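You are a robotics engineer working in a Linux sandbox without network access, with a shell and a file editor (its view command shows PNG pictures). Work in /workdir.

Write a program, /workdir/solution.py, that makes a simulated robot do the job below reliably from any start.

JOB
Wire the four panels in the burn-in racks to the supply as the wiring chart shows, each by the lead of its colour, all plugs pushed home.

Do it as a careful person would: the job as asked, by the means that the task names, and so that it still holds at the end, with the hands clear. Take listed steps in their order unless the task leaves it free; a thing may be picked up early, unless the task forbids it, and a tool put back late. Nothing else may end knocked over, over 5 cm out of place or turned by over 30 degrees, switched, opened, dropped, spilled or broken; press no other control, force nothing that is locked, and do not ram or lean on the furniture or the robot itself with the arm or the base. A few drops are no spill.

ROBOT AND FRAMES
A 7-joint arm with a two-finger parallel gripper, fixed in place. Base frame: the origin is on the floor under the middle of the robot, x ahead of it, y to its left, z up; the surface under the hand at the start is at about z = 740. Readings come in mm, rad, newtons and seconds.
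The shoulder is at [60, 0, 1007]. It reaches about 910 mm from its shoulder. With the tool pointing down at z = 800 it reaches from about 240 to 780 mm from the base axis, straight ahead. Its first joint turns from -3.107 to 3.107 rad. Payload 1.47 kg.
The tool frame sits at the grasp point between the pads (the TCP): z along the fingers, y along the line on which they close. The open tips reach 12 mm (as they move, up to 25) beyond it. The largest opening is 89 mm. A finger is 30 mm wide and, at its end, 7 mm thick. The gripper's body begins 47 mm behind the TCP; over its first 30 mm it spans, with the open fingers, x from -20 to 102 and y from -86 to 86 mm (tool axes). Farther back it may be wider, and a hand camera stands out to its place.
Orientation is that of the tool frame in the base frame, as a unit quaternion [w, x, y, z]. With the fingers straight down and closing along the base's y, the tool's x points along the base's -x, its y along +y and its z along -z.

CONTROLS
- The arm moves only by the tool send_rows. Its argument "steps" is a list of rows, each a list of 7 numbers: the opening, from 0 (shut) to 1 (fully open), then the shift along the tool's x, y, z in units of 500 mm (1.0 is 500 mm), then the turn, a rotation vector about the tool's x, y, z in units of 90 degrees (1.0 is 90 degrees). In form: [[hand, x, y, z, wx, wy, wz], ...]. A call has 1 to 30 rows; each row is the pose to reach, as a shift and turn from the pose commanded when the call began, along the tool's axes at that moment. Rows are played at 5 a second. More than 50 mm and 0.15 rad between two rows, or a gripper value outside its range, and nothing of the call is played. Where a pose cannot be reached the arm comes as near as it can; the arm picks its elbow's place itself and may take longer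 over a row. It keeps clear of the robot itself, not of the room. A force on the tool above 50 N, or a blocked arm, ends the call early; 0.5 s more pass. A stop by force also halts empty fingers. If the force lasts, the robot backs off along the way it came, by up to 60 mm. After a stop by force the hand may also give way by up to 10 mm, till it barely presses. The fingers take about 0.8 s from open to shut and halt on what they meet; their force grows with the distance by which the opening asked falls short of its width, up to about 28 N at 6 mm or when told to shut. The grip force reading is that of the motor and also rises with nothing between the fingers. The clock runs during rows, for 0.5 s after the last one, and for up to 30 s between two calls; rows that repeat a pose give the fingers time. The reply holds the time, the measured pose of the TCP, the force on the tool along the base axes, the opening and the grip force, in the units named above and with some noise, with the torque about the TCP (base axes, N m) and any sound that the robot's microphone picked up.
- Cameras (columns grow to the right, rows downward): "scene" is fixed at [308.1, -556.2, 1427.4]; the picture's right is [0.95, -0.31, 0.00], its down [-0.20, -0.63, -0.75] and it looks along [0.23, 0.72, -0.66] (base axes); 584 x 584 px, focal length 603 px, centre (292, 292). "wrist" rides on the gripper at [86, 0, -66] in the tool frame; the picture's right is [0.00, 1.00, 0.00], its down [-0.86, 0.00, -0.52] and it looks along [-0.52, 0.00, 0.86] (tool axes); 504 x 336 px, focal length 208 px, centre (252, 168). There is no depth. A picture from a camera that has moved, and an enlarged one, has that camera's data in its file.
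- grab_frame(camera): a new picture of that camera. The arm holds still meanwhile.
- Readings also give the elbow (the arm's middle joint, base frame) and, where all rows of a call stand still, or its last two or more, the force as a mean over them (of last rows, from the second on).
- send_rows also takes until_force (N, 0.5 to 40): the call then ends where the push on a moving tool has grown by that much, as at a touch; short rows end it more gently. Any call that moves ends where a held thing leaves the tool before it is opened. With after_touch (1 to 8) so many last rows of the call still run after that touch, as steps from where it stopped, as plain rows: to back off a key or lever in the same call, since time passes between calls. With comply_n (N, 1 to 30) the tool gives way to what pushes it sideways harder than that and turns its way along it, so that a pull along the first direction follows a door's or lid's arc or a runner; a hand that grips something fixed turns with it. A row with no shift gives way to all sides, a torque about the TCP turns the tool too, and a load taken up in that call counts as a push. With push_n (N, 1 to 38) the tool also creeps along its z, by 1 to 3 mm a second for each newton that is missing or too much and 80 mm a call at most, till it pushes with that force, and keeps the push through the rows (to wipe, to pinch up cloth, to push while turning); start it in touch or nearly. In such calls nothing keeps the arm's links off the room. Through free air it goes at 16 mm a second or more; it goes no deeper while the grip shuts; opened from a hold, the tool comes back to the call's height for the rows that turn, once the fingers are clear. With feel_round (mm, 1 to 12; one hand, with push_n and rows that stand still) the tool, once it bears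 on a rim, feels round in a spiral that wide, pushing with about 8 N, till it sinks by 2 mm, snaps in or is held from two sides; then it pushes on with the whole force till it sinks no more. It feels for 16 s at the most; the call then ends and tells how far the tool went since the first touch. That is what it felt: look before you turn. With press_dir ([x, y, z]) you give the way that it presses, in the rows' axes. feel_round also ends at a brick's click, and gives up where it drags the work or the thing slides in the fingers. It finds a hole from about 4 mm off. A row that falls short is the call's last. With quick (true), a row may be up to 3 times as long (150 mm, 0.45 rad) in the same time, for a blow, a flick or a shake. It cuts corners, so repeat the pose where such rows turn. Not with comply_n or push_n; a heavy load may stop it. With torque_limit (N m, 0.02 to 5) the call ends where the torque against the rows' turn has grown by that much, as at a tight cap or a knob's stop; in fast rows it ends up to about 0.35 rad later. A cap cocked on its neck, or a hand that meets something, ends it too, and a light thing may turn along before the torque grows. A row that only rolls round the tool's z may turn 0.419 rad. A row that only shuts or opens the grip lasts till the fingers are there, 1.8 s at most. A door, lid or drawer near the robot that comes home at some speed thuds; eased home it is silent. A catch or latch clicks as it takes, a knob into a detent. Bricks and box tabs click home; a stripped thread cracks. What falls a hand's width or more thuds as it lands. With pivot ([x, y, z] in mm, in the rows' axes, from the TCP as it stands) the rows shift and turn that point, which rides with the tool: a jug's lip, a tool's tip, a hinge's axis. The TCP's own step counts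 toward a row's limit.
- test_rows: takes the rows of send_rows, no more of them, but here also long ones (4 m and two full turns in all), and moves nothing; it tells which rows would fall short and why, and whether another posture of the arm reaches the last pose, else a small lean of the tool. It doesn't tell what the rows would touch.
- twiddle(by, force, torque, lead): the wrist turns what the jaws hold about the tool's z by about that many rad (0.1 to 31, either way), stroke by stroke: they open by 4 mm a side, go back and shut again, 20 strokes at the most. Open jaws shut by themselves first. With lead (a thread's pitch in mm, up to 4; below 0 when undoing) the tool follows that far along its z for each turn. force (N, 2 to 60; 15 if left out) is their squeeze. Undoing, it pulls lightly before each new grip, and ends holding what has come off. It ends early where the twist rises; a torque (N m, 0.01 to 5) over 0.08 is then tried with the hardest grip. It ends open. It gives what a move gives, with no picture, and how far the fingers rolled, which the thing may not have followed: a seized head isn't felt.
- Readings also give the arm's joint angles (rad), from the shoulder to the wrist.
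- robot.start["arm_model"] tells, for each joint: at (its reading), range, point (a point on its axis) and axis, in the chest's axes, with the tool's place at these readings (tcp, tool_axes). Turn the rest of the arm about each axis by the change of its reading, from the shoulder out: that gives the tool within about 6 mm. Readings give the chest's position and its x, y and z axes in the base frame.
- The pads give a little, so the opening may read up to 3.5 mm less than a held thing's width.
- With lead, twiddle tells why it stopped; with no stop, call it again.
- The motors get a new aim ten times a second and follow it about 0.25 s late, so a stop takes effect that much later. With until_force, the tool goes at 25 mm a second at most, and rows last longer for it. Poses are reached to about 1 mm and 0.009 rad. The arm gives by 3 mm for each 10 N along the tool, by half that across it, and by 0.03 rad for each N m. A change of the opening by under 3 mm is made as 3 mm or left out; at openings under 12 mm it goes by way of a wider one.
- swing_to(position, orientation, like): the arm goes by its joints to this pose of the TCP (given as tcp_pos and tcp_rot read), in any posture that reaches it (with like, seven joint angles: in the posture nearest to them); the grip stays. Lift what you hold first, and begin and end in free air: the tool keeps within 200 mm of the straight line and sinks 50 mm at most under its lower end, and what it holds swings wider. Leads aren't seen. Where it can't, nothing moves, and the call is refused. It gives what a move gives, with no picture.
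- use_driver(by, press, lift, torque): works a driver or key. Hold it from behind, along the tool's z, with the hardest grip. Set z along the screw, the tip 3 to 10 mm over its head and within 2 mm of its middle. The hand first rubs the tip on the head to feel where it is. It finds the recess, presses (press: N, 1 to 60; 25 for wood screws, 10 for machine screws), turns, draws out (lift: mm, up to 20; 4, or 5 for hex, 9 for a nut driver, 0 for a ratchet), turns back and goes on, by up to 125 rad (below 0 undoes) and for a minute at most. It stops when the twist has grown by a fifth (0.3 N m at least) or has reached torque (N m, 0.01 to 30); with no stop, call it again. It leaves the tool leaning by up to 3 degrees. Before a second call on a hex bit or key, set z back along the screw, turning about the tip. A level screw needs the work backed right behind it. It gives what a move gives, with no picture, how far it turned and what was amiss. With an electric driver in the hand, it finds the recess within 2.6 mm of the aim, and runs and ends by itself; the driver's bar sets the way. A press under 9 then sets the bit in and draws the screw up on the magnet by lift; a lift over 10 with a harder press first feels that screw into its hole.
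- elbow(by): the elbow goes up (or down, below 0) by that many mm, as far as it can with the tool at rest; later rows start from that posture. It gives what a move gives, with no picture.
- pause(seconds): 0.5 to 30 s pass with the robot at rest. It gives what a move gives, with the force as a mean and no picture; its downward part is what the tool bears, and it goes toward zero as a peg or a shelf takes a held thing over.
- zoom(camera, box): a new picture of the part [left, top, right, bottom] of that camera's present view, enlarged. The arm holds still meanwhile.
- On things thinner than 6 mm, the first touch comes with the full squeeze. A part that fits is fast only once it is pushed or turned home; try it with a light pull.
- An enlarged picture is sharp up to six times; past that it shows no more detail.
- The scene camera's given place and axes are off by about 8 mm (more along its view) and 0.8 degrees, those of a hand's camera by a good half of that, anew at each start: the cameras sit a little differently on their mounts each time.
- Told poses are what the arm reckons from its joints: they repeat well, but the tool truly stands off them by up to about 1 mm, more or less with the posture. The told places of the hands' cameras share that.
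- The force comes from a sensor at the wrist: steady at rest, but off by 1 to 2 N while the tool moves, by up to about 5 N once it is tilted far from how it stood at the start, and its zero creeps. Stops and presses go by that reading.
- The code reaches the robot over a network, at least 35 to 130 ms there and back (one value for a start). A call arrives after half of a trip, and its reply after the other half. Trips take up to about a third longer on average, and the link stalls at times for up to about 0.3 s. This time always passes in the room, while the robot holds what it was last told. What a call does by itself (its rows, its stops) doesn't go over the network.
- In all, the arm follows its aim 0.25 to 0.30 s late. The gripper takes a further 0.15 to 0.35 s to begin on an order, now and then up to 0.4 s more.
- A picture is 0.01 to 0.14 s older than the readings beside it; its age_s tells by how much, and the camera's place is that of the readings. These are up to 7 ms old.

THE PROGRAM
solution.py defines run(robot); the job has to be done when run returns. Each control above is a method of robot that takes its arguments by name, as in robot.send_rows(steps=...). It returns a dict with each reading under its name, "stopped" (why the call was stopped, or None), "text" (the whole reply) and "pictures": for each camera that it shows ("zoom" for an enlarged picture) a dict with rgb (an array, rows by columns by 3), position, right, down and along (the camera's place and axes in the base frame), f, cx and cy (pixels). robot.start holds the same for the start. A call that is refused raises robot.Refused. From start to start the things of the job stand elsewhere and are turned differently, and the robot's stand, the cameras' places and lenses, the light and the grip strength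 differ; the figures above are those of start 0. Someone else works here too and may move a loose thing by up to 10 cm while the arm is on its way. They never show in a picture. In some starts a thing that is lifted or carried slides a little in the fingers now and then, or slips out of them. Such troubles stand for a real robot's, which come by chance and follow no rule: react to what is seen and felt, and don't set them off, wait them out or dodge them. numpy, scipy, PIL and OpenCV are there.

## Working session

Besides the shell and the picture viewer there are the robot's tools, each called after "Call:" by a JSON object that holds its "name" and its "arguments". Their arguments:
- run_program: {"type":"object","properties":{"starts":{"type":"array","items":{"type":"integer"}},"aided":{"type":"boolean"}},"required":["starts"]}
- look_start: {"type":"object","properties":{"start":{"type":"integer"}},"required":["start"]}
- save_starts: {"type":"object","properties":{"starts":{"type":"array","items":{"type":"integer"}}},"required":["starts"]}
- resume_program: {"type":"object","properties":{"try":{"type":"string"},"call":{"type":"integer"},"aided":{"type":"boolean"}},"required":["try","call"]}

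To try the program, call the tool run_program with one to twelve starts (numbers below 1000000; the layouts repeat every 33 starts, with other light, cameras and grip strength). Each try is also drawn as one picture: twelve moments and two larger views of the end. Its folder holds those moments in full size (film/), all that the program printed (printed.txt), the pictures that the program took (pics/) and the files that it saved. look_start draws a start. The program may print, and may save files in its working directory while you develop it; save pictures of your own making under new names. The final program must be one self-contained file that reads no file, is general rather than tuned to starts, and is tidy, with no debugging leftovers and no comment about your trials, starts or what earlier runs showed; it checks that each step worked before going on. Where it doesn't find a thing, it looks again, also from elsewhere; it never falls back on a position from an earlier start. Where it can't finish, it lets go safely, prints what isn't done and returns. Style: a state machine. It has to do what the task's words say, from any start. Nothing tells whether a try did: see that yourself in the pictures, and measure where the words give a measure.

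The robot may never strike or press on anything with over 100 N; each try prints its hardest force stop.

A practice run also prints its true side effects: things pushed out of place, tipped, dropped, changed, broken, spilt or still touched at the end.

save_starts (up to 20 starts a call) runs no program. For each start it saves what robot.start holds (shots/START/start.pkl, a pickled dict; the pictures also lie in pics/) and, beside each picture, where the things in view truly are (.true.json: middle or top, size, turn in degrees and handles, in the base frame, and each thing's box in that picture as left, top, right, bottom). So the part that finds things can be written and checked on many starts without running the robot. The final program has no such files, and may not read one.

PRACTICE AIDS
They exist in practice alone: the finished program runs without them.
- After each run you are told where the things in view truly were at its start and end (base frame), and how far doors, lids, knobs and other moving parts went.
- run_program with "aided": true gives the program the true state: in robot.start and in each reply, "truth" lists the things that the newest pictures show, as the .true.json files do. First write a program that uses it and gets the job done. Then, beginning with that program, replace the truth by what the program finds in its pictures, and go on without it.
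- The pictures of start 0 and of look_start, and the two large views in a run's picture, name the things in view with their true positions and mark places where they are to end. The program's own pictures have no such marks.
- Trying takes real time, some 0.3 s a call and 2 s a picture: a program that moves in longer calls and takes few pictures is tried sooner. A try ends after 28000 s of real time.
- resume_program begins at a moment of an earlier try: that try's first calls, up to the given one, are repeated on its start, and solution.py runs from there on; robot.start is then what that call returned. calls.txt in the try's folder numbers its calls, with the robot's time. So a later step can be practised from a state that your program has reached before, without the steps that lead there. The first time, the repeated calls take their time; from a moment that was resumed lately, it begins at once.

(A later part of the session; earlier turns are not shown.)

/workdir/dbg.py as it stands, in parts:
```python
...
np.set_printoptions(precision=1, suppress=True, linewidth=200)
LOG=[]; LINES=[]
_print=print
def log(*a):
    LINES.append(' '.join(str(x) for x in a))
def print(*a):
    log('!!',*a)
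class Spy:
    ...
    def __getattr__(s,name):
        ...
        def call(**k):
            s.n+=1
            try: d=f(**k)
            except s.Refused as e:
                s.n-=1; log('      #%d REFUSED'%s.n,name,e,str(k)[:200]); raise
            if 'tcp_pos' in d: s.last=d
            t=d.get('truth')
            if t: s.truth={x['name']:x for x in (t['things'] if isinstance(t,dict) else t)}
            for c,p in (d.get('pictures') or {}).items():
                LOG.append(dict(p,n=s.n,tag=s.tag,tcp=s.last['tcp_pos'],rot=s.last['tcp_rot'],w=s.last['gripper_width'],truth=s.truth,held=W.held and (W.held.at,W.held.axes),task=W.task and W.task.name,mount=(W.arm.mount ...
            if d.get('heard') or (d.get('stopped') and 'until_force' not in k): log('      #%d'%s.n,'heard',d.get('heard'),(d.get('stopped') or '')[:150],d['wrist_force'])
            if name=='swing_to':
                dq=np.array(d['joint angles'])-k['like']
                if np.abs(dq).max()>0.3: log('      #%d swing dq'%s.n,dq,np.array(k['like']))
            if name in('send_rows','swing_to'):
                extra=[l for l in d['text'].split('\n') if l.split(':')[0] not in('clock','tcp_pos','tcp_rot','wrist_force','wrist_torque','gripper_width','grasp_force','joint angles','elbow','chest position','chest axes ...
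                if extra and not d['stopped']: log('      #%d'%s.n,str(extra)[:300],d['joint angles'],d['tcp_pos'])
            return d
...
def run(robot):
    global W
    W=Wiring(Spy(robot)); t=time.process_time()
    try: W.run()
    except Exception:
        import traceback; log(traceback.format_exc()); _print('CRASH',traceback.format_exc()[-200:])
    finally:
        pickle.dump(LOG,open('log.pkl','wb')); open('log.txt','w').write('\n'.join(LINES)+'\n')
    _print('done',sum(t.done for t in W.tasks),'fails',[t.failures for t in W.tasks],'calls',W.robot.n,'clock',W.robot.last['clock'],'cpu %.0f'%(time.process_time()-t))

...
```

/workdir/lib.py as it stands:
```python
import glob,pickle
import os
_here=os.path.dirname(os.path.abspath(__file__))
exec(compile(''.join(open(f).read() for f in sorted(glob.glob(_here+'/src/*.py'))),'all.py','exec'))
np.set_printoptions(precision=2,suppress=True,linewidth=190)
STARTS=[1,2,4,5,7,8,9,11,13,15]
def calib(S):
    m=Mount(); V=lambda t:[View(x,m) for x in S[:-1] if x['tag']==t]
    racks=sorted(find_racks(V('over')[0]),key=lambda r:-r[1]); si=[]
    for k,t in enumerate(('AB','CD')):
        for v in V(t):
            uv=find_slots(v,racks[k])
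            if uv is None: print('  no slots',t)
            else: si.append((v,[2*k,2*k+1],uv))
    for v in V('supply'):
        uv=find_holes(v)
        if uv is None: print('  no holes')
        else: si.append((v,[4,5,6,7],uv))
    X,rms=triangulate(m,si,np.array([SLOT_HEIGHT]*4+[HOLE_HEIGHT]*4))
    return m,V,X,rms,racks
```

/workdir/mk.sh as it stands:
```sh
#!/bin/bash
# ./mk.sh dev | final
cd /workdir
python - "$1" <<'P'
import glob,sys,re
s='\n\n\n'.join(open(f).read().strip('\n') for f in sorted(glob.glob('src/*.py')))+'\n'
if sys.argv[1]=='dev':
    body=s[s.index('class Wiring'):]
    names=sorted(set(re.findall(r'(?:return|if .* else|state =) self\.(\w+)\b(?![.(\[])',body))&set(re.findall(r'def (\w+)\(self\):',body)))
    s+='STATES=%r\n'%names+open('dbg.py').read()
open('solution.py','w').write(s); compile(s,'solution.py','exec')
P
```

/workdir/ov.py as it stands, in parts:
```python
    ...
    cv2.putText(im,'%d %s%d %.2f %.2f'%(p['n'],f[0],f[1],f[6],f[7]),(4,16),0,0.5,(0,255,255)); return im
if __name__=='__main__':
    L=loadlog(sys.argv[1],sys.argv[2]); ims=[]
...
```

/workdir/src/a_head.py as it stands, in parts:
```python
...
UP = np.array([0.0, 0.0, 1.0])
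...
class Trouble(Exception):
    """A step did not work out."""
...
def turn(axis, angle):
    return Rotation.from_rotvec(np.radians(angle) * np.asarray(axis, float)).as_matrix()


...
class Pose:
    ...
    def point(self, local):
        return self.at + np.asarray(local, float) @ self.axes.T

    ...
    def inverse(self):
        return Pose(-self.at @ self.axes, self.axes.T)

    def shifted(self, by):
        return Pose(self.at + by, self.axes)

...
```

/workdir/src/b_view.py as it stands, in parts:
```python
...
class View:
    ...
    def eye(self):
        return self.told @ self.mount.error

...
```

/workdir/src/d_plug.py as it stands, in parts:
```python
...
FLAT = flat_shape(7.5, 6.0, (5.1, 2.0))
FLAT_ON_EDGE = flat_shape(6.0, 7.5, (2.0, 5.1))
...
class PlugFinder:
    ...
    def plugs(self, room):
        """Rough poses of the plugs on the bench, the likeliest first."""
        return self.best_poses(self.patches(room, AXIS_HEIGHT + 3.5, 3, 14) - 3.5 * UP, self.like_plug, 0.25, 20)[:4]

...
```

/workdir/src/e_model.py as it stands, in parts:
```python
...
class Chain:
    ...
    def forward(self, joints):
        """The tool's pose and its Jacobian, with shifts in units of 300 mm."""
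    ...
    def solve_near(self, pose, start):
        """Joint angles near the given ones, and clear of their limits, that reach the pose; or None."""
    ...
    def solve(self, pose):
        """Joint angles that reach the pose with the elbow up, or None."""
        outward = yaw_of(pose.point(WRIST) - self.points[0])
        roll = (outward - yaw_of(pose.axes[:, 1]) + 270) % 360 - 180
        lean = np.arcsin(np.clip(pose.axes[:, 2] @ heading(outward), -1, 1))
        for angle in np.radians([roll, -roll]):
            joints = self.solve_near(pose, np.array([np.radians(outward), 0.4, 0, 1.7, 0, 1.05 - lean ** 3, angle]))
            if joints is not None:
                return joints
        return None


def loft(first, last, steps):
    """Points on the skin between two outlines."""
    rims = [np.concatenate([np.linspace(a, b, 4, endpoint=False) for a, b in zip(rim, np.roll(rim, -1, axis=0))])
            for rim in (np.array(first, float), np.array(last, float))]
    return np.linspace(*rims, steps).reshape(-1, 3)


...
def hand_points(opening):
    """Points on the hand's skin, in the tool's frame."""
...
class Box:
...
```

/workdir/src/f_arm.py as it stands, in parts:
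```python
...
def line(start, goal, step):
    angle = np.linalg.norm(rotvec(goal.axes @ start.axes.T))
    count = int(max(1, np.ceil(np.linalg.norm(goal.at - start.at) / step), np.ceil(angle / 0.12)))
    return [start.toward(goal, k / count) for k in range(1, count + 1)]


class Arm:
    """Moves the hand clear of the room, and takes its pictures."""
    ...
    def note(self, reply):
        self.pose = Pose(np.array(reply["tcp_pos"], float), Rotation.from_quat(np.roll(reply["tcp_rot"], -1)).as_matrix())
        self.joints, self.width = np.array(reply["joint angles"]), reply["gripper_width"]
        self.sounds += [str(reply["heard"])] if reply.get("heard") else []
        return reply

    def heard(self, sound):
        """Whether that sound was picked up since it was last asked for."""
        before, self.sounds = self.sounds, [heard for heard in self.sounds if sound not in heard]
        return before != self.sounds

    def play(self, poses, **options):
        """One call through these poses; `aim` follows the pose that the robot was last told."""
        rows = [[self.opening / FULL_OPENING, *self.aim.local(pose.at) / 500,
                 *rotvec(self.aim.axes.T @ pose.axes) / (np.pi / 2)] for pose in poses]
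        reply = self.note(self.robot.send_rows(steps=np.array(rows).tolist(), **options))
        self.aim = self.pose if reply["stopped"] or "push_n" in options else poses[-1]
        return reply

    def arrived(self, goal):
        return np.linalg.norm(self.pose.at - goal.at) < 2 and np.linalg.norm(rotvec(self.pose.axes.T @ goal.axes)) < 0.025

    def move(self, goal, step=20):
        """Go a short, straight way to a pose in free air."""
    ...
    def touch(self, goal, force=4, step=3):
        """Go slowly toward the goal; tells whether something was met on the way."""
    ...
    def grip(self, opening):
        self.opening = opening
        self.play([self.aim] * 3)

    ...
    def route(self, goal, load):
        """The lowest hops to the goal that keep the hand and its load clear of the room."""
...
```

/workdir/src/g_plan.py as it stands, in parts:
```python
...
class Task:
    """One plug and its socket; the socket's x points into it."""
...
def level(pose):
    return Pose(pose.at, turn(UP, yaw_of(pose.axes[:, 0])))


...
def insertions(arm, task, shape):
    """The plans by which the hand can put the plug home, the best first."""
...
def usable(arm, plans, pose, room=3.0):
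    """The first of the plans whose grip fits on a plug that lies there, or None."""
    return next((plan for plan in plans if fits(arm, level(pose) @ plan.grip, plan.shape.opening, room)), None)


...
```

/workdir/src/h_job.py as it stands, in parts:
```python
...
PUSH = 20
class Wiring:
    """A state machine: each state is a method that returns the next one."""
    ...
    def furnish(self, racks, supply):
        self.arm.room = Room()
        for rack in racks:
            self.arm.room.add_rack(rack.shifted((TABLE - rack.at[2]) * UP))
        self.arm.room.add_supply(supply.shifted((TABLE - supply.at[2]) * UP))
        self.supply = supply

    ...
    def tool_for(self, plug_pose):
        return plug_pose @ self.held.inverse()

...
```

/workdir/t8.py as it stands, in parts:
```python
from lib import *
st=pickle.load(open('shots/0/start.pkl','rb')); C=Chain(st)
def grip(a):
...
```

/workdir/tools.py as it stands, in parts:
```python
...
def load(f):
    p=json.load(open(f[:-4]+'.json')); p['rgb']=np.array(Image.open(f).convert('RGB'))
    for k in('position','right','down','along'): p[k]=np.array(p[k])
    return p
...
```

View /workdir/v/a.png

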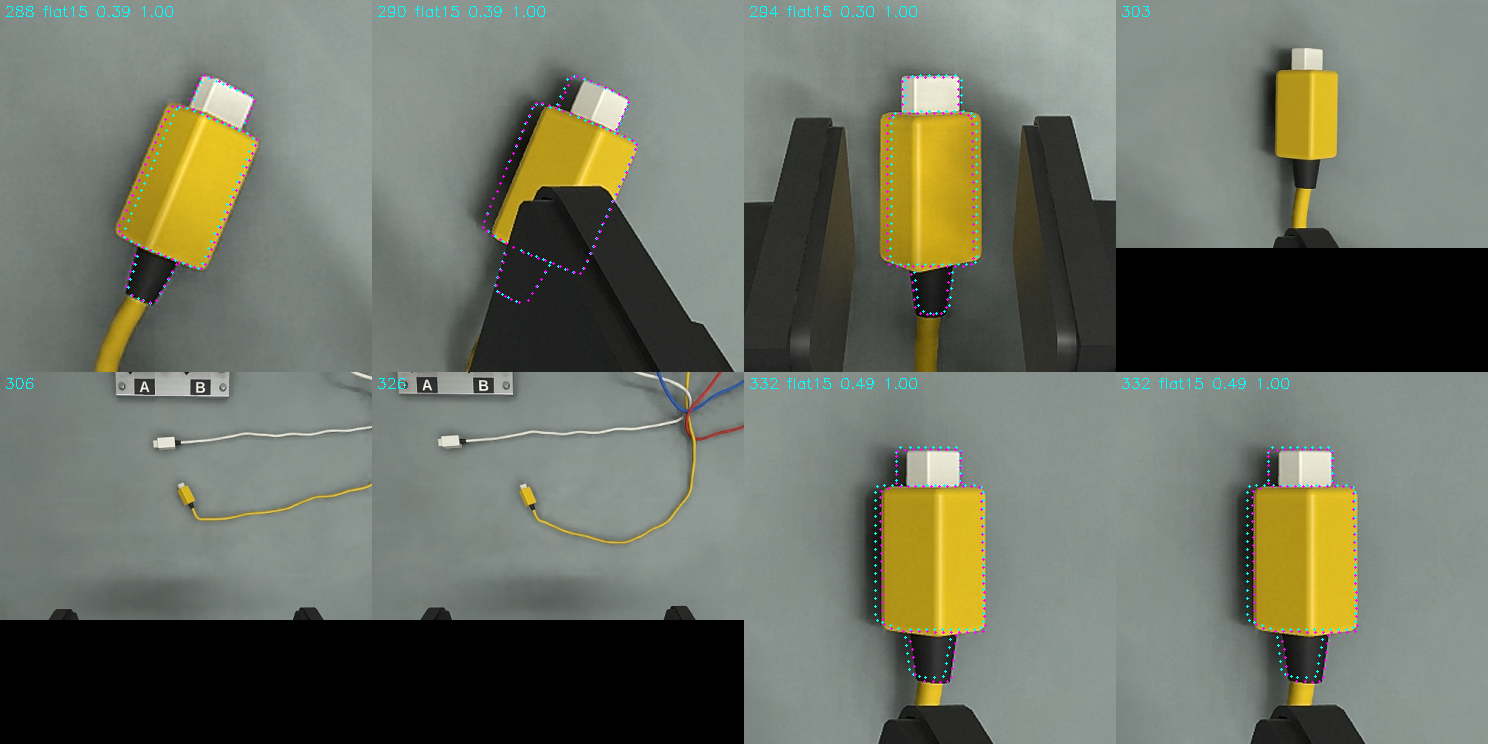

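```bash
cd /workdir; cat > sim.py <<'E'
from lib import *
class FakeRobot:
    class Refused(Exception): pass
    def __init__(s): s.start=pickle.load(open('shots/0/start.pkl','rb'))
def station(dx=0,dy=0):
    W=Wiring(FakeRobot()); o=np.array([dx,dy,0.])
    racks=[Pose(np.array([686,444,775.5])+o,np.eye(3)),Pose(np.array([686,-166,775.5])+o,np.eye(3))]
    sup=Pose(np.array([655,130,780.])+o,np.eye(3)); W.furnish(racks,sup)
    R=turn([0,1,0],90)@turn([1,0,0],90); T={}
    for n,y,c,h in zip('ABCD',(485,403,-125,-207),('yellow','white','red','blue'),(106,202,58,154)):
        r=Task(c+'R',c,'round',Pose(np.array([655,h,780.])+o,np.eye(3))); f=Task(n,c,'flat',Pose(np.array([686,y,775.5])+o,R),other_end=r); r.other_end=f
        T[n]=f; T[n.lower()]=r
    return W,T
def put(arm,pose,opening):
    arm.aim=arm.pose=pose; arm.joints=arm.chain.solve(pose); arm.opening=opening
def tiltof(plan): return round(np.degrees(np.arccos(min(1,-plan.grip.axes[2,2]))))
E
cat > t13.py <<'E'
from sim import *
for dx,dy in ((0,0),(50,0),(0,-50),(-50,0),(0,50)):
  W,T=station(dx,dy); arm=W.arm
  for n in 'ABDC':
    t=T[n]
    for sh in (FLAT,FLAT_ON_EDGE):
        ps=insertions(arm,t,sh)
        s=' '.join('%d%s:%.2f'%(tiltof(p),'+' if p.seat.axes[:,2]@p.seat.at>0 else '-',arm.chain.solve((p.seat@p.grip).shifted(40*UP))[3]) for p in ps[:5])
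        q=arm.chain.solve(ps[0].seat@ps[0].grip) if ps else None
        if dx==0 and dy==0 or n=='A' or not ps: print(dx,dy,n,int(sh.width),s,q)
    arm.room.plugs[t]=Box(t.socket,(-65,-8,-8),(0,8,8))
print(arm.chain.low,arm.chain.high)
E
python t13.py
```

```text
0 0 A 15 55-:0.84 60-:0.71 50-:0.93 45-:0.98 40-:1.02 [0.5  1.18 0.03 0.84 0.65 0.91 1.73]
0 0 A 12 55-:1.13 60-:1.04 50-:1.20 65-:0.89 45-:1.25 [ 0.77  1.04 -0.03  1.12 -0.67  0.63 -1.9 ]
0 0 B 15 55-:1.18 60-:1.13 50-:1.21 65-:1.06 45-:1.24 [0.4  0.98 0.03 1.17 0.73 0.86 1.53]
0 0 B 12 55-:1.49 60-:1.44 50-:1.53 65-:1.35 45-:1.55 [ 0.66  0.84 -0.04  1.48 -0.81  0.45 -1.82]
0 0 D 15 55-:1.47 60-:1.46 50-:1.47 65-:1.45 45-:1.47 [-0.1   0.79 -0.03  1.47 -0.75  0.95 -1.22]
0 0 D 12 55-:1.94 60-:1.94 50-:1.99 65-:1.89 45-:1.85 [-1.07  0.78  0.66  1.93 -1.04  0.09 -2.8 ]
0 0 C 15 65-:1.49 60+:1.09 65+:1.16 [-0.03  0.75 -0.02  1.5  -0.53  0.95 -1.28]
0 0 C 12 55-:2.09 60-:2.02 50-:2.10 65-:2.00 45-:2.16 [-0.63  0.6   0.3   2.08 -0.74 -0.1  -2.8 ]
50 0 A 15 35-:0.59 30-:0.66 [0.42 1.46 0.04 0.45 1.01 0.98 1.54]
50 0 A 12 55-:0.73 50-:0.88 45-:0.97 40-:1.02 35-:1.06 [ 0.72  1.27 -0.03  0.71 -0.54  0.76 -2.1 ]
0 -50 A 15 55-:1.07 60-:1.01 50-:1.12 65-:0.92 45-:1.16 [0.44 1.04 0.03 1.07 0.7  0.87 1.6 ]
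0 -50 A 12 55-:1.37 60-:1.30 50-:1.42 65-:1.21 45-:1.45 [ 0.7   0.9  -0.04  1.36 -0.76  0.51 -1.85]
-50 0 A 15 55-:1.24 60-:1.18 50-:1.29 65-:1.10 45-:1.32 [0.55 0.95 0.03 1.24 0.75 0.75 1.63]
-50 0 A 12 55-:1.37 60-:1.31 50-:1.41 65-:1.22 45-:1.45 [ 0.82  0.9  -0.04  1.36 -0.78  0.58 -1.74]
0 50 A 15 45-:0.68 40-:0.77 35-:0.82 30-:0.86 [0.53 1.33 0.04 0.63 0.83 0.91 1.67]
0 50 A 12 55-:0.73 50-:0.87 45-:0.95 40-:1.01 35-:1.05 [ 0.82  1.26 -0.03  0.71 -0.58  0.81 -1.99]
[-2.95 -1.02 -2.95  0.45 -2.95 -1.56 -2.8 ] [2.95 1.96 2.95 2.81 2.95 3.01 2.8 ]
```

```bash
cd /workdir; cat > t14.py <<'E'
from sim import *
import sys
def trial(W,t,sh,pose,verbose=False):
    arm=W.arm; ps=insertions(arm,t,sh); p=usable(arm,ps,pose)
    if p is None: return 'noplan'
    g=level(pose)@p.grip; put(arm,g.shifted(40*UP),0); held=p.grip.inverse()
    goal=p.seat.shifted(-35*p.seat.axes[:,0])@p.grip
    if verbose: print(tiltof(p),arm.joints,arm.chain.solve(goal))
    try: h=arm.route(goal,held.point(np.concatenate([sh.tip,sh.body])))
    except Trouble as e: return '%d %s'%(tiltof(p),e)
    if verbose:
        for P,q in h: print('  ',P.at,q)
    return '%d ok sw%.1f q4 %.2f'%(tiltof(p),max(abs(q[2]) for _,q in h),min(q[3] for _,q in h))
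if __name__=='__main__':
  W,T=station()
  for n,x,y,yaw in (('A',494.7,334.4,98),('A',523,524,100),('A',462,439,95),('A',480,330,24),('A',480,272,0),('D',430,-157,-100),('D',518,-205,-90)):
    P=Pose(np.array([x,y,746.]),turn(UP,yaw)); print(n,x,y,yaw,trial(W,T[n],FLAT,P,True))
E
python t14.py; grep -E ' at .*tilt' runs/019_start{0,2,7}/log.txt | grep -v 'tilt 0' | awk -F: '{if(c[$1]++<3) print $2}'
```

```text
55 [ 0.33  0.49  0.02  2.07  1.35  0.95 -2.43] [0.5  1.12 0.03 0.84 0.63 0.95 1.77]
   [527.18 361.43 814.07] [ 0.39  0.58  0.03  1.88  1.21  0.92 -1.42]
   [568.98 395.8  818.93] [ 0.44  0.69  0.03  1.64  1.05  0.9  -0.4 ]
   [622.14 429.57 824.35] [0.47 0.85 0.03 1.34 0.86 0.89 0.66]
   [686.   464.33 833.56] [0.5  1.12 0.03 0.84 0.63 0.95 1.77]
A 494.7 334.4 98 55 ok sw0.0 q4 0.84
55 [-0.04  1.09  0.93  1.66  0.37  0.38 -1.68] [0.5  1.12 0.03 0.84 0.63 0.95 1.77]
   [524.75 514.09 833.56] [-0.04  1.02  0.94  1.67  0.4   0.4  -1.65]
   [573.68 496.41 827.52] [ 0.16  0.93  0.63  1.47  0.5   0.59 -0.45]
   [628.25 479.26 827.43] [0.36 0.96 0.33 1.22 0.55 0.76 0.7 ]
   [686.   464.33 833.56] [0.5  1.12 0.03 0.84 0.63 0.95 1.77]
A 523 524 100 55 ok sw0.9 q4 0.84
55 [ 0.43  0.9  -0.05  1.67 -1.67 -0.93  0.71] [0.5  1.12 0.03 0.84 0.63 0.95 1.77]
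A 462 439 95 55 there is no free way
55 [ 0.89  0.57  0.    2.53  0.48 -0.93 -0.02] [0.5  1.12 0.03 0.84 0.63 0.95 1.77]
   [470.81 325.91 858.56] [ 0.91  0.38  0.    2.57  0.57 -0.8  -0.12]
   [554.67 350.21 829.73] [ 0.72  0.46  0.01  2.22  0.51 -0.25  0.55]
   [621.97 405.87 830.14] [0.6  0.66 0.02 1.71 0.65 0.32 1.08]
   [686.   464.33 858.56] [0.5  1.09 0.03 0.83 0.61 0.99 1.79]
   [686.   464.33 833.56] [0.5  1.12 0.03 0.84 0.63 0.95 1.77]
A 480 330 24 55 ok sw0.0 q4 0.83
55 [ 1.03  0.61  0.01  2.42  1.12 -0.91 -0.13] [0.5  1.12 0.03 0.84 0.63 0.95 1.77]
   [469.94 272.   858.56] [ 1.05  0.44  0.01  2.43  1.26 -0.85 -0.32]
   [542.04 362.59 826.66] [ 0.88  0.49 -0.05  2.12  1.09 -0.22  0.36]
   [610.02 437.61 841.2 ] [0.64 0.66 0.02 1.68 0.86 0.34 1.04]
   [686.   464.33 858.56] [0.5  1.09 0.03 0.83 0.61 0.99 1.79]
   [686.   464.33 833.56] [0.5  1.12 0.03 0.84 0.63 0.95 1.77]
A 480 272 0 55 ok sw0.0 q4 0.83
55 [ 0.07  0.3  -0.01  2.36 -1.07  1.13  2.62] [-0.1   0.73 -0.02  1.47 -0.73  1.   -1.26]
   [ 486.24 -156.83  810.15] [ 0.01  0.38 -0.02  2.19 -1.    1.08  1.66]
   [ 547.02 -166.04  815.09] [-0.03  0.47 -0.02  1.99 -0.92  1.04  0.69]
   [ 613.8  -175.61  822.57] [-0.07  0.59 -0.02  1.76 -0.83  1.01 -0.28]
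   [ 686.   -186.33  833.56] [-0.1   0.73 -0.02  1.47 -0.73  1.   -1.26]
D 430 -157 -100 55 ok sw0.0 q4 1.47
55 [-0.05  0.43 -0.02  2.17 -1.27  1.02  2.49] [-0.1   0.73 -0.02  1.47 -0.73  1.   -1.26]
   [ 551.86 -196.97  814.2 ] [-0.07  0.48 -0.02  2.03 -1.14  1.01  1.56]
   [ 590.94 -195.87  820.38] [-0.08  0.55 -0.02  1.87 -1.01  1.    0.63]
   [ 635.63 -192.15  826.41] [-0.09  0.63 -0.02  1.69 -0.87  0.99 -0.31]
   [ 686.   -186.33  833.56] [-0.1   0.73 -0.02  1.47 -0.73  1.   -1.26]
D 518 -205 -90 55 ok sw0.0 q4 1.47
   at [523.9 522.1 746. ] yaw 82 ([523.0, 521.0, 746.0], -21.0) 15.0 tilt 55
   at [ 420.4 -147.2  747.5] yaw -102 ([419.0, -146.0, 747.0], 168.0) 12.0 tilt 55
   at [525.4 521.7 746. ] yaw 82 ([524.0, 520.0, 746.0], -19.0) 15.0 tilt 55
   at [463.5 439.6 746. ] yaw 90 ([463.0, 439.0, 746.0], -130.0) 15.0 tilt 55
   at [ 532.4 -155.1  747.5] yaw -52 ([531.0, -153.0, 747.0], 38.0) 12.0 tilt 55
   at [464.6 440.1 746. ] yaw 89 ([463.0, 440.0, 746.0], -36.0) 15.0 tilt 55
   at [526.3 486.2 746. ] yaw 77 ([525.0, 486.0, 746.0], 120.0) 15.0 tilt 55
   at [ 533.8 -216.4  746. ] yaw -97 ([535.0, -214.0, 746.0], -172.0) 15.0 tilt 55
   at [525.7 487.1 746. ] yaw 77 ([524.0, 487.0, 746.0], 147.0) 15.0 tilt 55
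```

```bash
cd /workdir; python - <<'E'
s=open('dbg.py').read()
s=s.replace("LOG=[]; LINES=[]","LOG=[]; LINES=[]; CALLS=[]; CAP=700\nclass Stop(BaseException): pass")
s=s.replace("""            s.n+=1
""","""            if s.n>=CAP: raise Stop()
            s.n+=1
""")
s=s.replace("""s.n-=1; log('      #%d REFUSED'%s.n,name,e,str(k)[:200]); raise""","""s.n-=1; CALLS.append((s.n,s.tag,name,k,None)); log('      #%d REFUSED'%s.n,name,str(e)[:40],np.array(k.get('position',[])),np.round(s.last['joint angles'],1),np.round(k.get('like',[]),1)); raise
            CALLS.append((s.n,s.tag,name,k,{a:b for a,b in d.items() if a not in('pictures','truth')}))""")
s=s.replace("""    except Exception:""","""    except Stop: log('!! CAP')
    except Exception:""")
s=s.replace("pickle.dump(LOG,open('log.pkl','wb'));","pickle.dump(LOG,open('log.pkl','wb')); pickle.dump(CALLS,open('calls.pkl','wb'));")
s=s.replace("""'mean force','heard','stopped','truth')]""","""'mean force','heard','stopped','truth')]; extra=[e[:110] for e in extra]""").replace("str(extra)[:300],d['joint angles'],d['tcp_pos'])","str(extra)[:120],np.round(d['joint angles'],1))")
open('dbg.py','w').write(s)
import pickle
print({k:round(pickle.load(open(f'shots/{k}/start.pkl','rb'))['pictures']['wrist']['f'],2) for k in range(20)})
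E
cat > exp_ins.py <<'E'

CAP=430
rng=np.random.default_rng(1)
def attempt(s,home,way,feel,tip,label,off):
    arm=s.arm; seatax=s.task.plan.seat.axes
    E=lambda: (arm.pose.point(tip)-home.point(tip))@seatax
    h=home.shifted(seatax@[0,*off])
    arm.play(line(arm.aim,h.shifted(-12*way),4)); 
    if not arm.arrived(h.shifted(-12*way)):
        log('      NOT ARRIVED',E(),np.array(s.robot.last['wrist_force'])@seatax); arm.aim=arm.pose; arm.play(line(arm.aim,h.shifted(-12*way),4)); log('      again',E())
    arm.heard('snap'); e0=E()
    arm.touch(h.shifted(3*way),3); e1=E(); t=s.robot.last['clock']
    if feel: r=arm.play([arm.aim]*3,push_n=PUSH,press_dir=(arm.aim.axes.T@way).tolist(),pivot=tip.tolist(),feel_round=feel)
    else: r=arm.play(line(arm.aim,arm.aim.shifted(12*way),1),until_force=12)
    ok=arm.heard('snap')
    log('   T',s.task.name[-1],label,'feel',feel,'pre',e0[1:],'touch',e1,'end',E(),'OK' if ok else 'FAIL','%.0fs'%(r['clock']-t),(r['stopped'] or '')[18:75] if not ok else '')
    return ok
def exp_insert(s):
    arm, shape, seat = s.arm, s.plug.shape, s.task.plan.seat
    home, way = s.tool_for(seat), seat.axes[:, 0]; tip=s.held.point([20,0,0]); nominal=home
    def seatit(home,label,off):
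        for k in range(3):
            if attempt(s,home,way,4,tip,label+str(k),off): return
        arm.move(arm.aim.shifted(-30*way),5); raise Trouble('cannot seat')
    seatit(home,'first',(0,0))
    for k in range(9):
        arm.grip(shape.width+5); arm.aim=arm.pose; at=arm.pose.point(tip)
        arm.play([Pose(at-nominal.axes@tip,nominal.axes)]*2); arm.grip(0); home=Pose(arm.pose.point(tip)-nominal.axes@tip,nominal.axes)
        feel=(0,2,4)[k%3]; off=rng.normal(size=2)*(0.8 if feel else 0.3)
        if not attempt(s,home,way,feel,tip,'trial',off): seatit(home,'redo',off)
    return s.release
exp_insert.__name__='insert'; Wiring.insert=exp_insert
_lt=Wiring.list_tasks
def lt(s,*a):
    _lt(s,*a)
    for t in s.tasks[:4]: t.failures=99
    for t in s.tasks[4:]: t.failures=12; t.after=None
    s.tasks=s.tasks[:4]+[s.tasks[k] for k in (6,4,7,5)]
Wiring.list_tasks=lt
Wiring.inspect=lambda s: None
_h=Arm.heard
Arm.heard=lambda s,x: _h(s,x) and x!='pop'
MOST_FAILURES=14
def exp_swing(s):
    arm=s.arm; ch=arm.chain; out=[]
    def sw(q,like=True):
        P=ch.forward(q)[0]; q0=arm.joints
        try: arm.note(s.robot.swing_to(position=P.at.tolist(),orientation=np.roll(Rotation.from_matrix(P.axes).as_quat(),1).tolist(),like=list(map(float,q)))); arm.aim=arm.pose; return True
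        except s.robot.Refused: return False
    n=0
    while s.robot.n<260 and n<3000:
        n+=1
        q=arm.joints+rng.uniform(-1,1,7)*[.4,.3,.2,.4,.9,.7,1.2]; q[2]*=0.5
        if (q<ch.low).any() or (q>ch.high).any() or q[5]>1.8 or abs(q[0])>1: continue
        ok=True
        for a in np.linspace(arm.joints,q,8)[1:]:
            P=ch.forward(a)[0]; pts=P.point(hand_points(89.))
            ok&=pts[:,2].min()>790 and pts[:,0].max()<620 and P.at[0]>250 and P.axes[2,2]<0
        if ok and P.at[2]<1050: sw(q)
    return None
def run(robot,_run=run):
    if round(robot.start['pictures']['wrist']['f'],2) in SWING: Wiring.survey=exp_swing
    _run(robot)
E
```

```text
{0: 207.9, 1: 207.9, 2: 207.9, 3: 207.9, 4: 207.9, 5: 207.9, 6: 207.9, 7: 207.9, 8: 207.9, 9: 207.9, 10: 207.9, 11: 207.9, 12: 207.9, 13: 207.9, 14: 207.9, 15: 207.9, 16: 207.9, 17: 207.9, 18: 207.9, 19: 207.9}
```

```bash
cd /workdir; python - <<'E'
import pickle
s=open('exp_ins.py').read()
t=[[round(x) for x in pickle.load(open(f'shots/{k}/start.pkl','rb'))['tcp_pos']] for k in (3,6)]
print(t,[[round(x) for x in pickle.load(open(f'shots/{k}/start.pkl','rb'))['tcp_pos']] for k in (1,2,4,5,7)])
s=s.replace("round(robot.start['pictures']['wrist']['f'],2) in SWING","[round(x) for x in robot.start['tcp_pos']] in %r"%t[:1])
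open('exp_ins.py','w').write(s)
# IK: prefer the wrist bent the usual way
f='src/e_model.py'; s=open(f).read()
a=s.index('        for angle in np.radians([roll, -roll]):'); b=s.index('def loft')
s=s[:a]+'''        best = None
        for angle in np.radians([roll, -roll]):
            joints = self.solve_near(pose, np.array([np.radians(outward), 0.4, 0, 1.7, 0, 1.05 - lean ** 3, angle]))
            if joints is not None and (best is None or strain(joints) < strain(best)):
                best = joints
            if best is not None and strain(best) < 0.3:
                break
        return best


def strain(joints):
    """How far a posture is from having the elbow straight up and the wrist bent forward."""
    return abs(joints[2]) + max(0.4 - joints[5], 0)


'''+s[b:]
open(f,'w').write(s)
E
python t14.py | grep '^[AD]'; ./mk.sh dev; cat exp_ins.py >> solution.py
```

```text
[[407, 285, 1074], [434, -78, 1074]] [[388, 52, 1103], [399, -235, 1038], [403, 228, 1091], [431, -277, 1030], [496, 82, 1028]]
A 494.7 334.4 98 55 ok sw0.0 q4 0.84
A 523 524 100 55 ok sw0.0 q4 0.84
A 462 439 95 55 ok sw0.0 q4 0.84
A 480 330 24 55 ok sw0.0 q4 0.83
A 480 272 0 55 ok sw0.0 q4 0.81
D 430 -157 -100 55 ok sw0.0 q4 1.47
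D 518 -205 -90 55 ok sw0.0 q4 1.47
```

Call:
{"name": "run_program", "arguments": {"starts": [3,1,2,4,5]}}

```text
start 3: the program ran to its end; ended at 248 s after 142 calls; force stops 0; side effects: none; picture: runs/020_start3/film.png
truly, at the start (base frame, mm): red test lead middle [438.0, 209.0, 742.0]; flat red plug middle [437.0, -52.0, 746.0], turned -94.0 degrees; round red plug middle [439.0, 471.0, 746.0], turned 3.0 degrees; yellow test lead middle [447.0, 118.0, 743.0]; flat yellow plug middle [395.0, 370.0, 746.0], turned -75.0 degrees; round yellow plug middle [466.0, -143.0, 746.0], turned 5.0 degrees; blue test lead middle [550.0, 79.0, 742.0]; flat blue plug middle [522.0, -180.0, 746.0], turned -113.0 degrees; round blue plug middle [578.0, 339.0, 746.0], turned -35.0 degrees; white test lead middle [568.0, 326.0, 742.0]; flat white plug middle [515.0, 581.0, 746.0], turned -95.0 degrees; round white plug middle [622.0, 69.0, 746.0], turned 14.0 degrees
truly, at the end (base frame, mm): red test lead middle [438.0, 209.0, 742.0]; round red plug middle [439.0, 471.0, 746.0], turned 3.0 degrees; yellow test lead middle [447.0, 118.0, 743.0]; flat yellow plug middle [395.0, 370.0, 746.0], turned -75.0 degrees; blue test lead middle [550.0, 79.0, 742.0]; flat blue plug middle [522.0, -180.0, 746.0], turned -113.0 degrees; round blue plug middle [578.0, 339.0, 746.0], turned -35.0 degrees; white test lead middle [568.0, 326.0, 742.0]; flat white plug middle [515.0, 581.0, 746.0], turned -95.0 degrees; round white plug middle [622.0, 69.0, 746.0], turned 14.0 degrees; terminal block middle [513.0, -468.0, 764.0], turned -90.0 degrees; striped relay middle [565.0, -466.0, 764.0], turned -90.0 degrees; heat sink middle [617.0, -470.0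, 775.0], turned -90.0 degrees; pink kitting pad middle [565.0, -518.0, 749.0], turned -90.0 degrees; heat sink middle [617.0, -522.0, 775.0], turned -90.0 degrees
done 0 fails [] calls 142 clock 247.7 cpu 1

start 1: the program ran to its end; ended at 932 s after 430 calls; force stops 1, the hardest at 50 N; side effects: burn white lead a is still touched; picture: runs/020_start1/film.png
truly, at the start (base frame, mm): red test lead middle [425.0, 108.0, 742.0]; flat red plug middle [464.0, -150.0, 746.0], turned -97.0 degrees; round red plug middle [386.0, 368.0, 746.0], turned 10.0 degrees; yellow test lead middle [495.0, 115.0, 742.0]; flat yellow plug middle [495.0, 376.0, 746.0], turned -136.0 degrees; round yellow plug middle [495.0, -147.0, 746.0], turned 1.0 degrees; blue test lead middle [558.0, -59.0, 742.0]; flat blue plug middle [498.0, -312.0, 746.0], turned -102.0 degrees; round blue plug middle [623.0, 195.0, 746.0], turned -12.0 degrees; white test lead middle [557.0, 95.0, 743.0]; flat white plug middle [567.0, 356.0, 746.0], turned -131.0 degrees; round white plug middle [554.0, -167.0, 746.0], turned -22.0 degrees
truly, at the end (base frame, mm): red test lead middle [509.0, 23.0, 746.0]; flat red plug middle [460.0, -150.0, 750.0], turned -95.0 degrees; round red plug middle [439.0, 206.0, 746.0], turned 48.0 degrees; yellow test lead middle [490.0, 249.0, 746.0]; flat yellow plug middle [507.0, 394.0, 749.0], turned -80.0 degrees; round yellow plug middle [505.0, 34.0, 746.0], turned 157.0 degrees; blue test lead middle [631.0, -68.0, 767.0]; flat blue plug middle [685.0, -257.0, 789.0], turned 90.0 degrees; round blue plug middle [628.0, 163.0, 746.0], turned 138.0 degrees; white test lead middle [477.0, 114.0, 799.0]; flat white plug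 middle [392.0, 176.0, 934.0], turned -19.0 degrees; round white plug middle [582.0, -24.0, 746.0], turned -43.0 degrees
done 1 fails [99, 99, 99, 99, 12, 13, 13, 14] calls 430 clock 931.8 cpu 14

start 2: the program ran to its end; ended at 907 s after 430 calls; force stops 6, the hardest at 57 N; side effects: burn white lead a is still touched; burn white lead is still touched; picture: runs/020_start2/film.png
truly, at the start (base frame, mm): red test lead middle [439.0, 38.0, 742.0]; flat red plug middle [447.0, -223.0, 746.0], turned -104.0 degrees; round red plug middle [430.0, 300.0, 746.0], turned 4.0 degrees; yellow test lead middle [474.0, 180.0, 742.0]; flat yellow plug middle [462.0, 439.0, 746.0], turned -102.0 degrees; round yellow plug middle [497.0, -79.0, 746.0], turned 5.0 degrees; blue test lead middle [538.0, 97.0, 743.0]; flat blue plug middle [518.0, -155.0, 746.0], turned -82.0 degrees; round blue plug middle [542.0, 344.0, 746.0], turned 12.0 degrees; white test lead middle [554.0, 182.0, 742.0]; flat white plug middle [550.0, 443.0, 746.0], turned -103.0 degrees; round white plug middle [559.0, -80.0, 746.0], turned 3.0 degrees; terminal block middle [513.0, -568.0, 764.0], turned -90.0 degrees
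truly, at the end (base frame, mm): red test lead middle [439.0, 38.0, 742.0]; flat red plug middle [447.0, -223.0, 746.0], turned -104.0 degrees; round red plug middle [430.0, 300.0, 746.0], turned 5.0 degrees; yellow test lead middle [510.0, 349.0, 743.0]; flat yellow plug middle [624.0, 467.0, 773.0], turned -17.0 degrees; blue test lead middle [607.0, -89.0, 781.0]; flat blue plug middle [687.0, -256.0, 791.0], turned 91.0 degrees; white test lead middle [597.0, 176.0, 777.0]; flat white plug middle [686.0, 353.0, 789.0], turned 90.0 degrees; round white plug middle [568.0, -71.0, 746.0], turned 1.0 degrees; wiring chart middle [887.0, 80.0, 908.0], turned -93.0 degrees
done 1 fails [99, 99, 99, 99, 12, 15, 14, 13] calls 430 clock 906.8 cpu 19

start 4: the program ran to its end; ended at 951 s after 430 calls; force stops 2, the hardest at 53 N; side effects: burn yellow lead a is still touched; picture: runs/020_start4/film.png
truly, at the start (base frame, mm): red test lead middle [494.0, -10.0, 743.0]; flat red plug middle [543.0, -266.0, 746.0], turned 102.0 degrees; round red plug middle [454.0, 247.0, 746.0], turned 0.0 degrees; yellow test lead middle [479.0, 66.0, 742.0]; flat yellow plug middle [494.0, 326.0, 746.0], turned -115.0 degrees; round yellow plug middle [471.0, -195.0, 746.0], turned -1.0 degrees; blue test lead middle [520.0, 163.0, 744.0]; flat blue plug middle [550.0, -95.0, 747.0], turned 12.0 degrees; round blue plug middle [517.0, 425.0, 746.0], turned -179.0 degrees; white test lead middle [575.0, 216.0, 742.0]; flat white plug middle [565.0, 476.0, 746.0], turned -116.0 degrees; round white plug middle [585.0, -46.0, 746.0], turned 4.0 degrees
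truly, at the end (base frame, mm): red test lead middle [525.0, -8.0, 744.0]; flat red plug middle [543.0, -264.0, 746.0], turned 65.0 degrees; round red plug middle [458.0, 242.0, 746.0], turned -154.0 degrees; yellow test lead middle [488.0, 261.0, 781.0]; flat yellow plug middle [502.0, 325.0, 862.0], turned 152.0 degrees; round yellow plug middle [486.0, 90.0, 746.0], turned 149.0 degrees; blue test lead middle [617.0, -10.0, 777.0]; flat blue plug middle [687.0, -206.0, 790.0], turned -90.0 degrees; round blue plug middle [556.0, 229.0, 746.0], turned 173.0 degrees; white test lead middle [485.0, 368.0, 744.0]; flat white plug middle [508.0, 525.0, 746.0], turned -87.0 degrees; round white plug middle [561.0, 145.0, 747.0], turned -146.0 degrees; wiring chart middle [896.0, 131.0, 908.0], turned -90.0 degrees
done 1 fails [99, 99, 99, 99, 12, 13, 13, 14] calls 430 clock 950.7 cpu 18

start 5: the program ran to its end; ended at 972 s after 430 calls; force stops 2, the hardest at 54 N; side effects: burn yellow lead a is still touched; burn yellow lead is still touched; picture: runs/020_start5/film.png
truly, at the start (base frame, mm): red test lead middle [560.0, 0.0, 742.0]; flat red plug middle [601.0, -254.0, 746.0], turned -89.0 degrees; round red plug middle [496.0, 252.0, 746.0], turned 11.0 degrees; yellow test lead middle [506.0, 132.0, 742.0]; flat yellow plug middle [467.0, 389.0, 746.0], turned -116.0 degrees; round yellow plug middle [551.0, -125.0, 746.0], turned 6.0 degrees; blue test lead middle [583.0, 19.0, 744.0]; flat blue plug middle [485.0, -215.0, 746.0], turned 151.0 degrees; round blue plug middle [625.0, 266.0, 746.0], turned 6.0 degrees; white test lead middle [584.0, 189.0, 742.0]; flat white plug middle [558.0, 448.0, 746.0], turned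 -96.0 degrees; round white plug middle [611.0, -71.0, 746.0], turned 8.0 degrees; terminal block middle [563.0, -518.0, 764.0], turned -90.0 degrees; striped relay middle [615.0, -516.0, 764.0], turned -90.0 degrees; heat sink middle [667.0, -520.0, 775.0], turned -90.0 degrees; pink kitting pad middle [615.0, -568.0, 749.0], turned -90.0 degrees
truly, at the end (base frame, mm): red test lead middle [562.0, 2.0, 742.0]; round red plug middle [496.0, 254.0, 746.0], turned 10.0 degrees; yellow test lead middle [637.0, 314.0, 787.0]; flat yellow plug middle [734.0, 477.0, 814.0], turned 86.0 degrees; round yellow plug middle [559.0, 89.0, 748.0], turned -26.0 degrees; blue test lead middle [655.0, -34.0, 779.0]; round blue plug middle [643.0, 211.0, 746.0], turned -177.0 degrees; white test lead middle [606.0, 251.0, 748.0]; flat white plug middle [561.0, 455.0, 751.0], turned -58.0 degrees; round white plug middle [614.0, -6.0, 746.0], turned -2.0 degrees; wiring chart middle [931.0, 125.0, 908.0], turned -88.0 degrees
done 1 fails [99, 99, 99, 99, 13, 13, 13, 13] calls 430 clock 972.2 cpu 15
```

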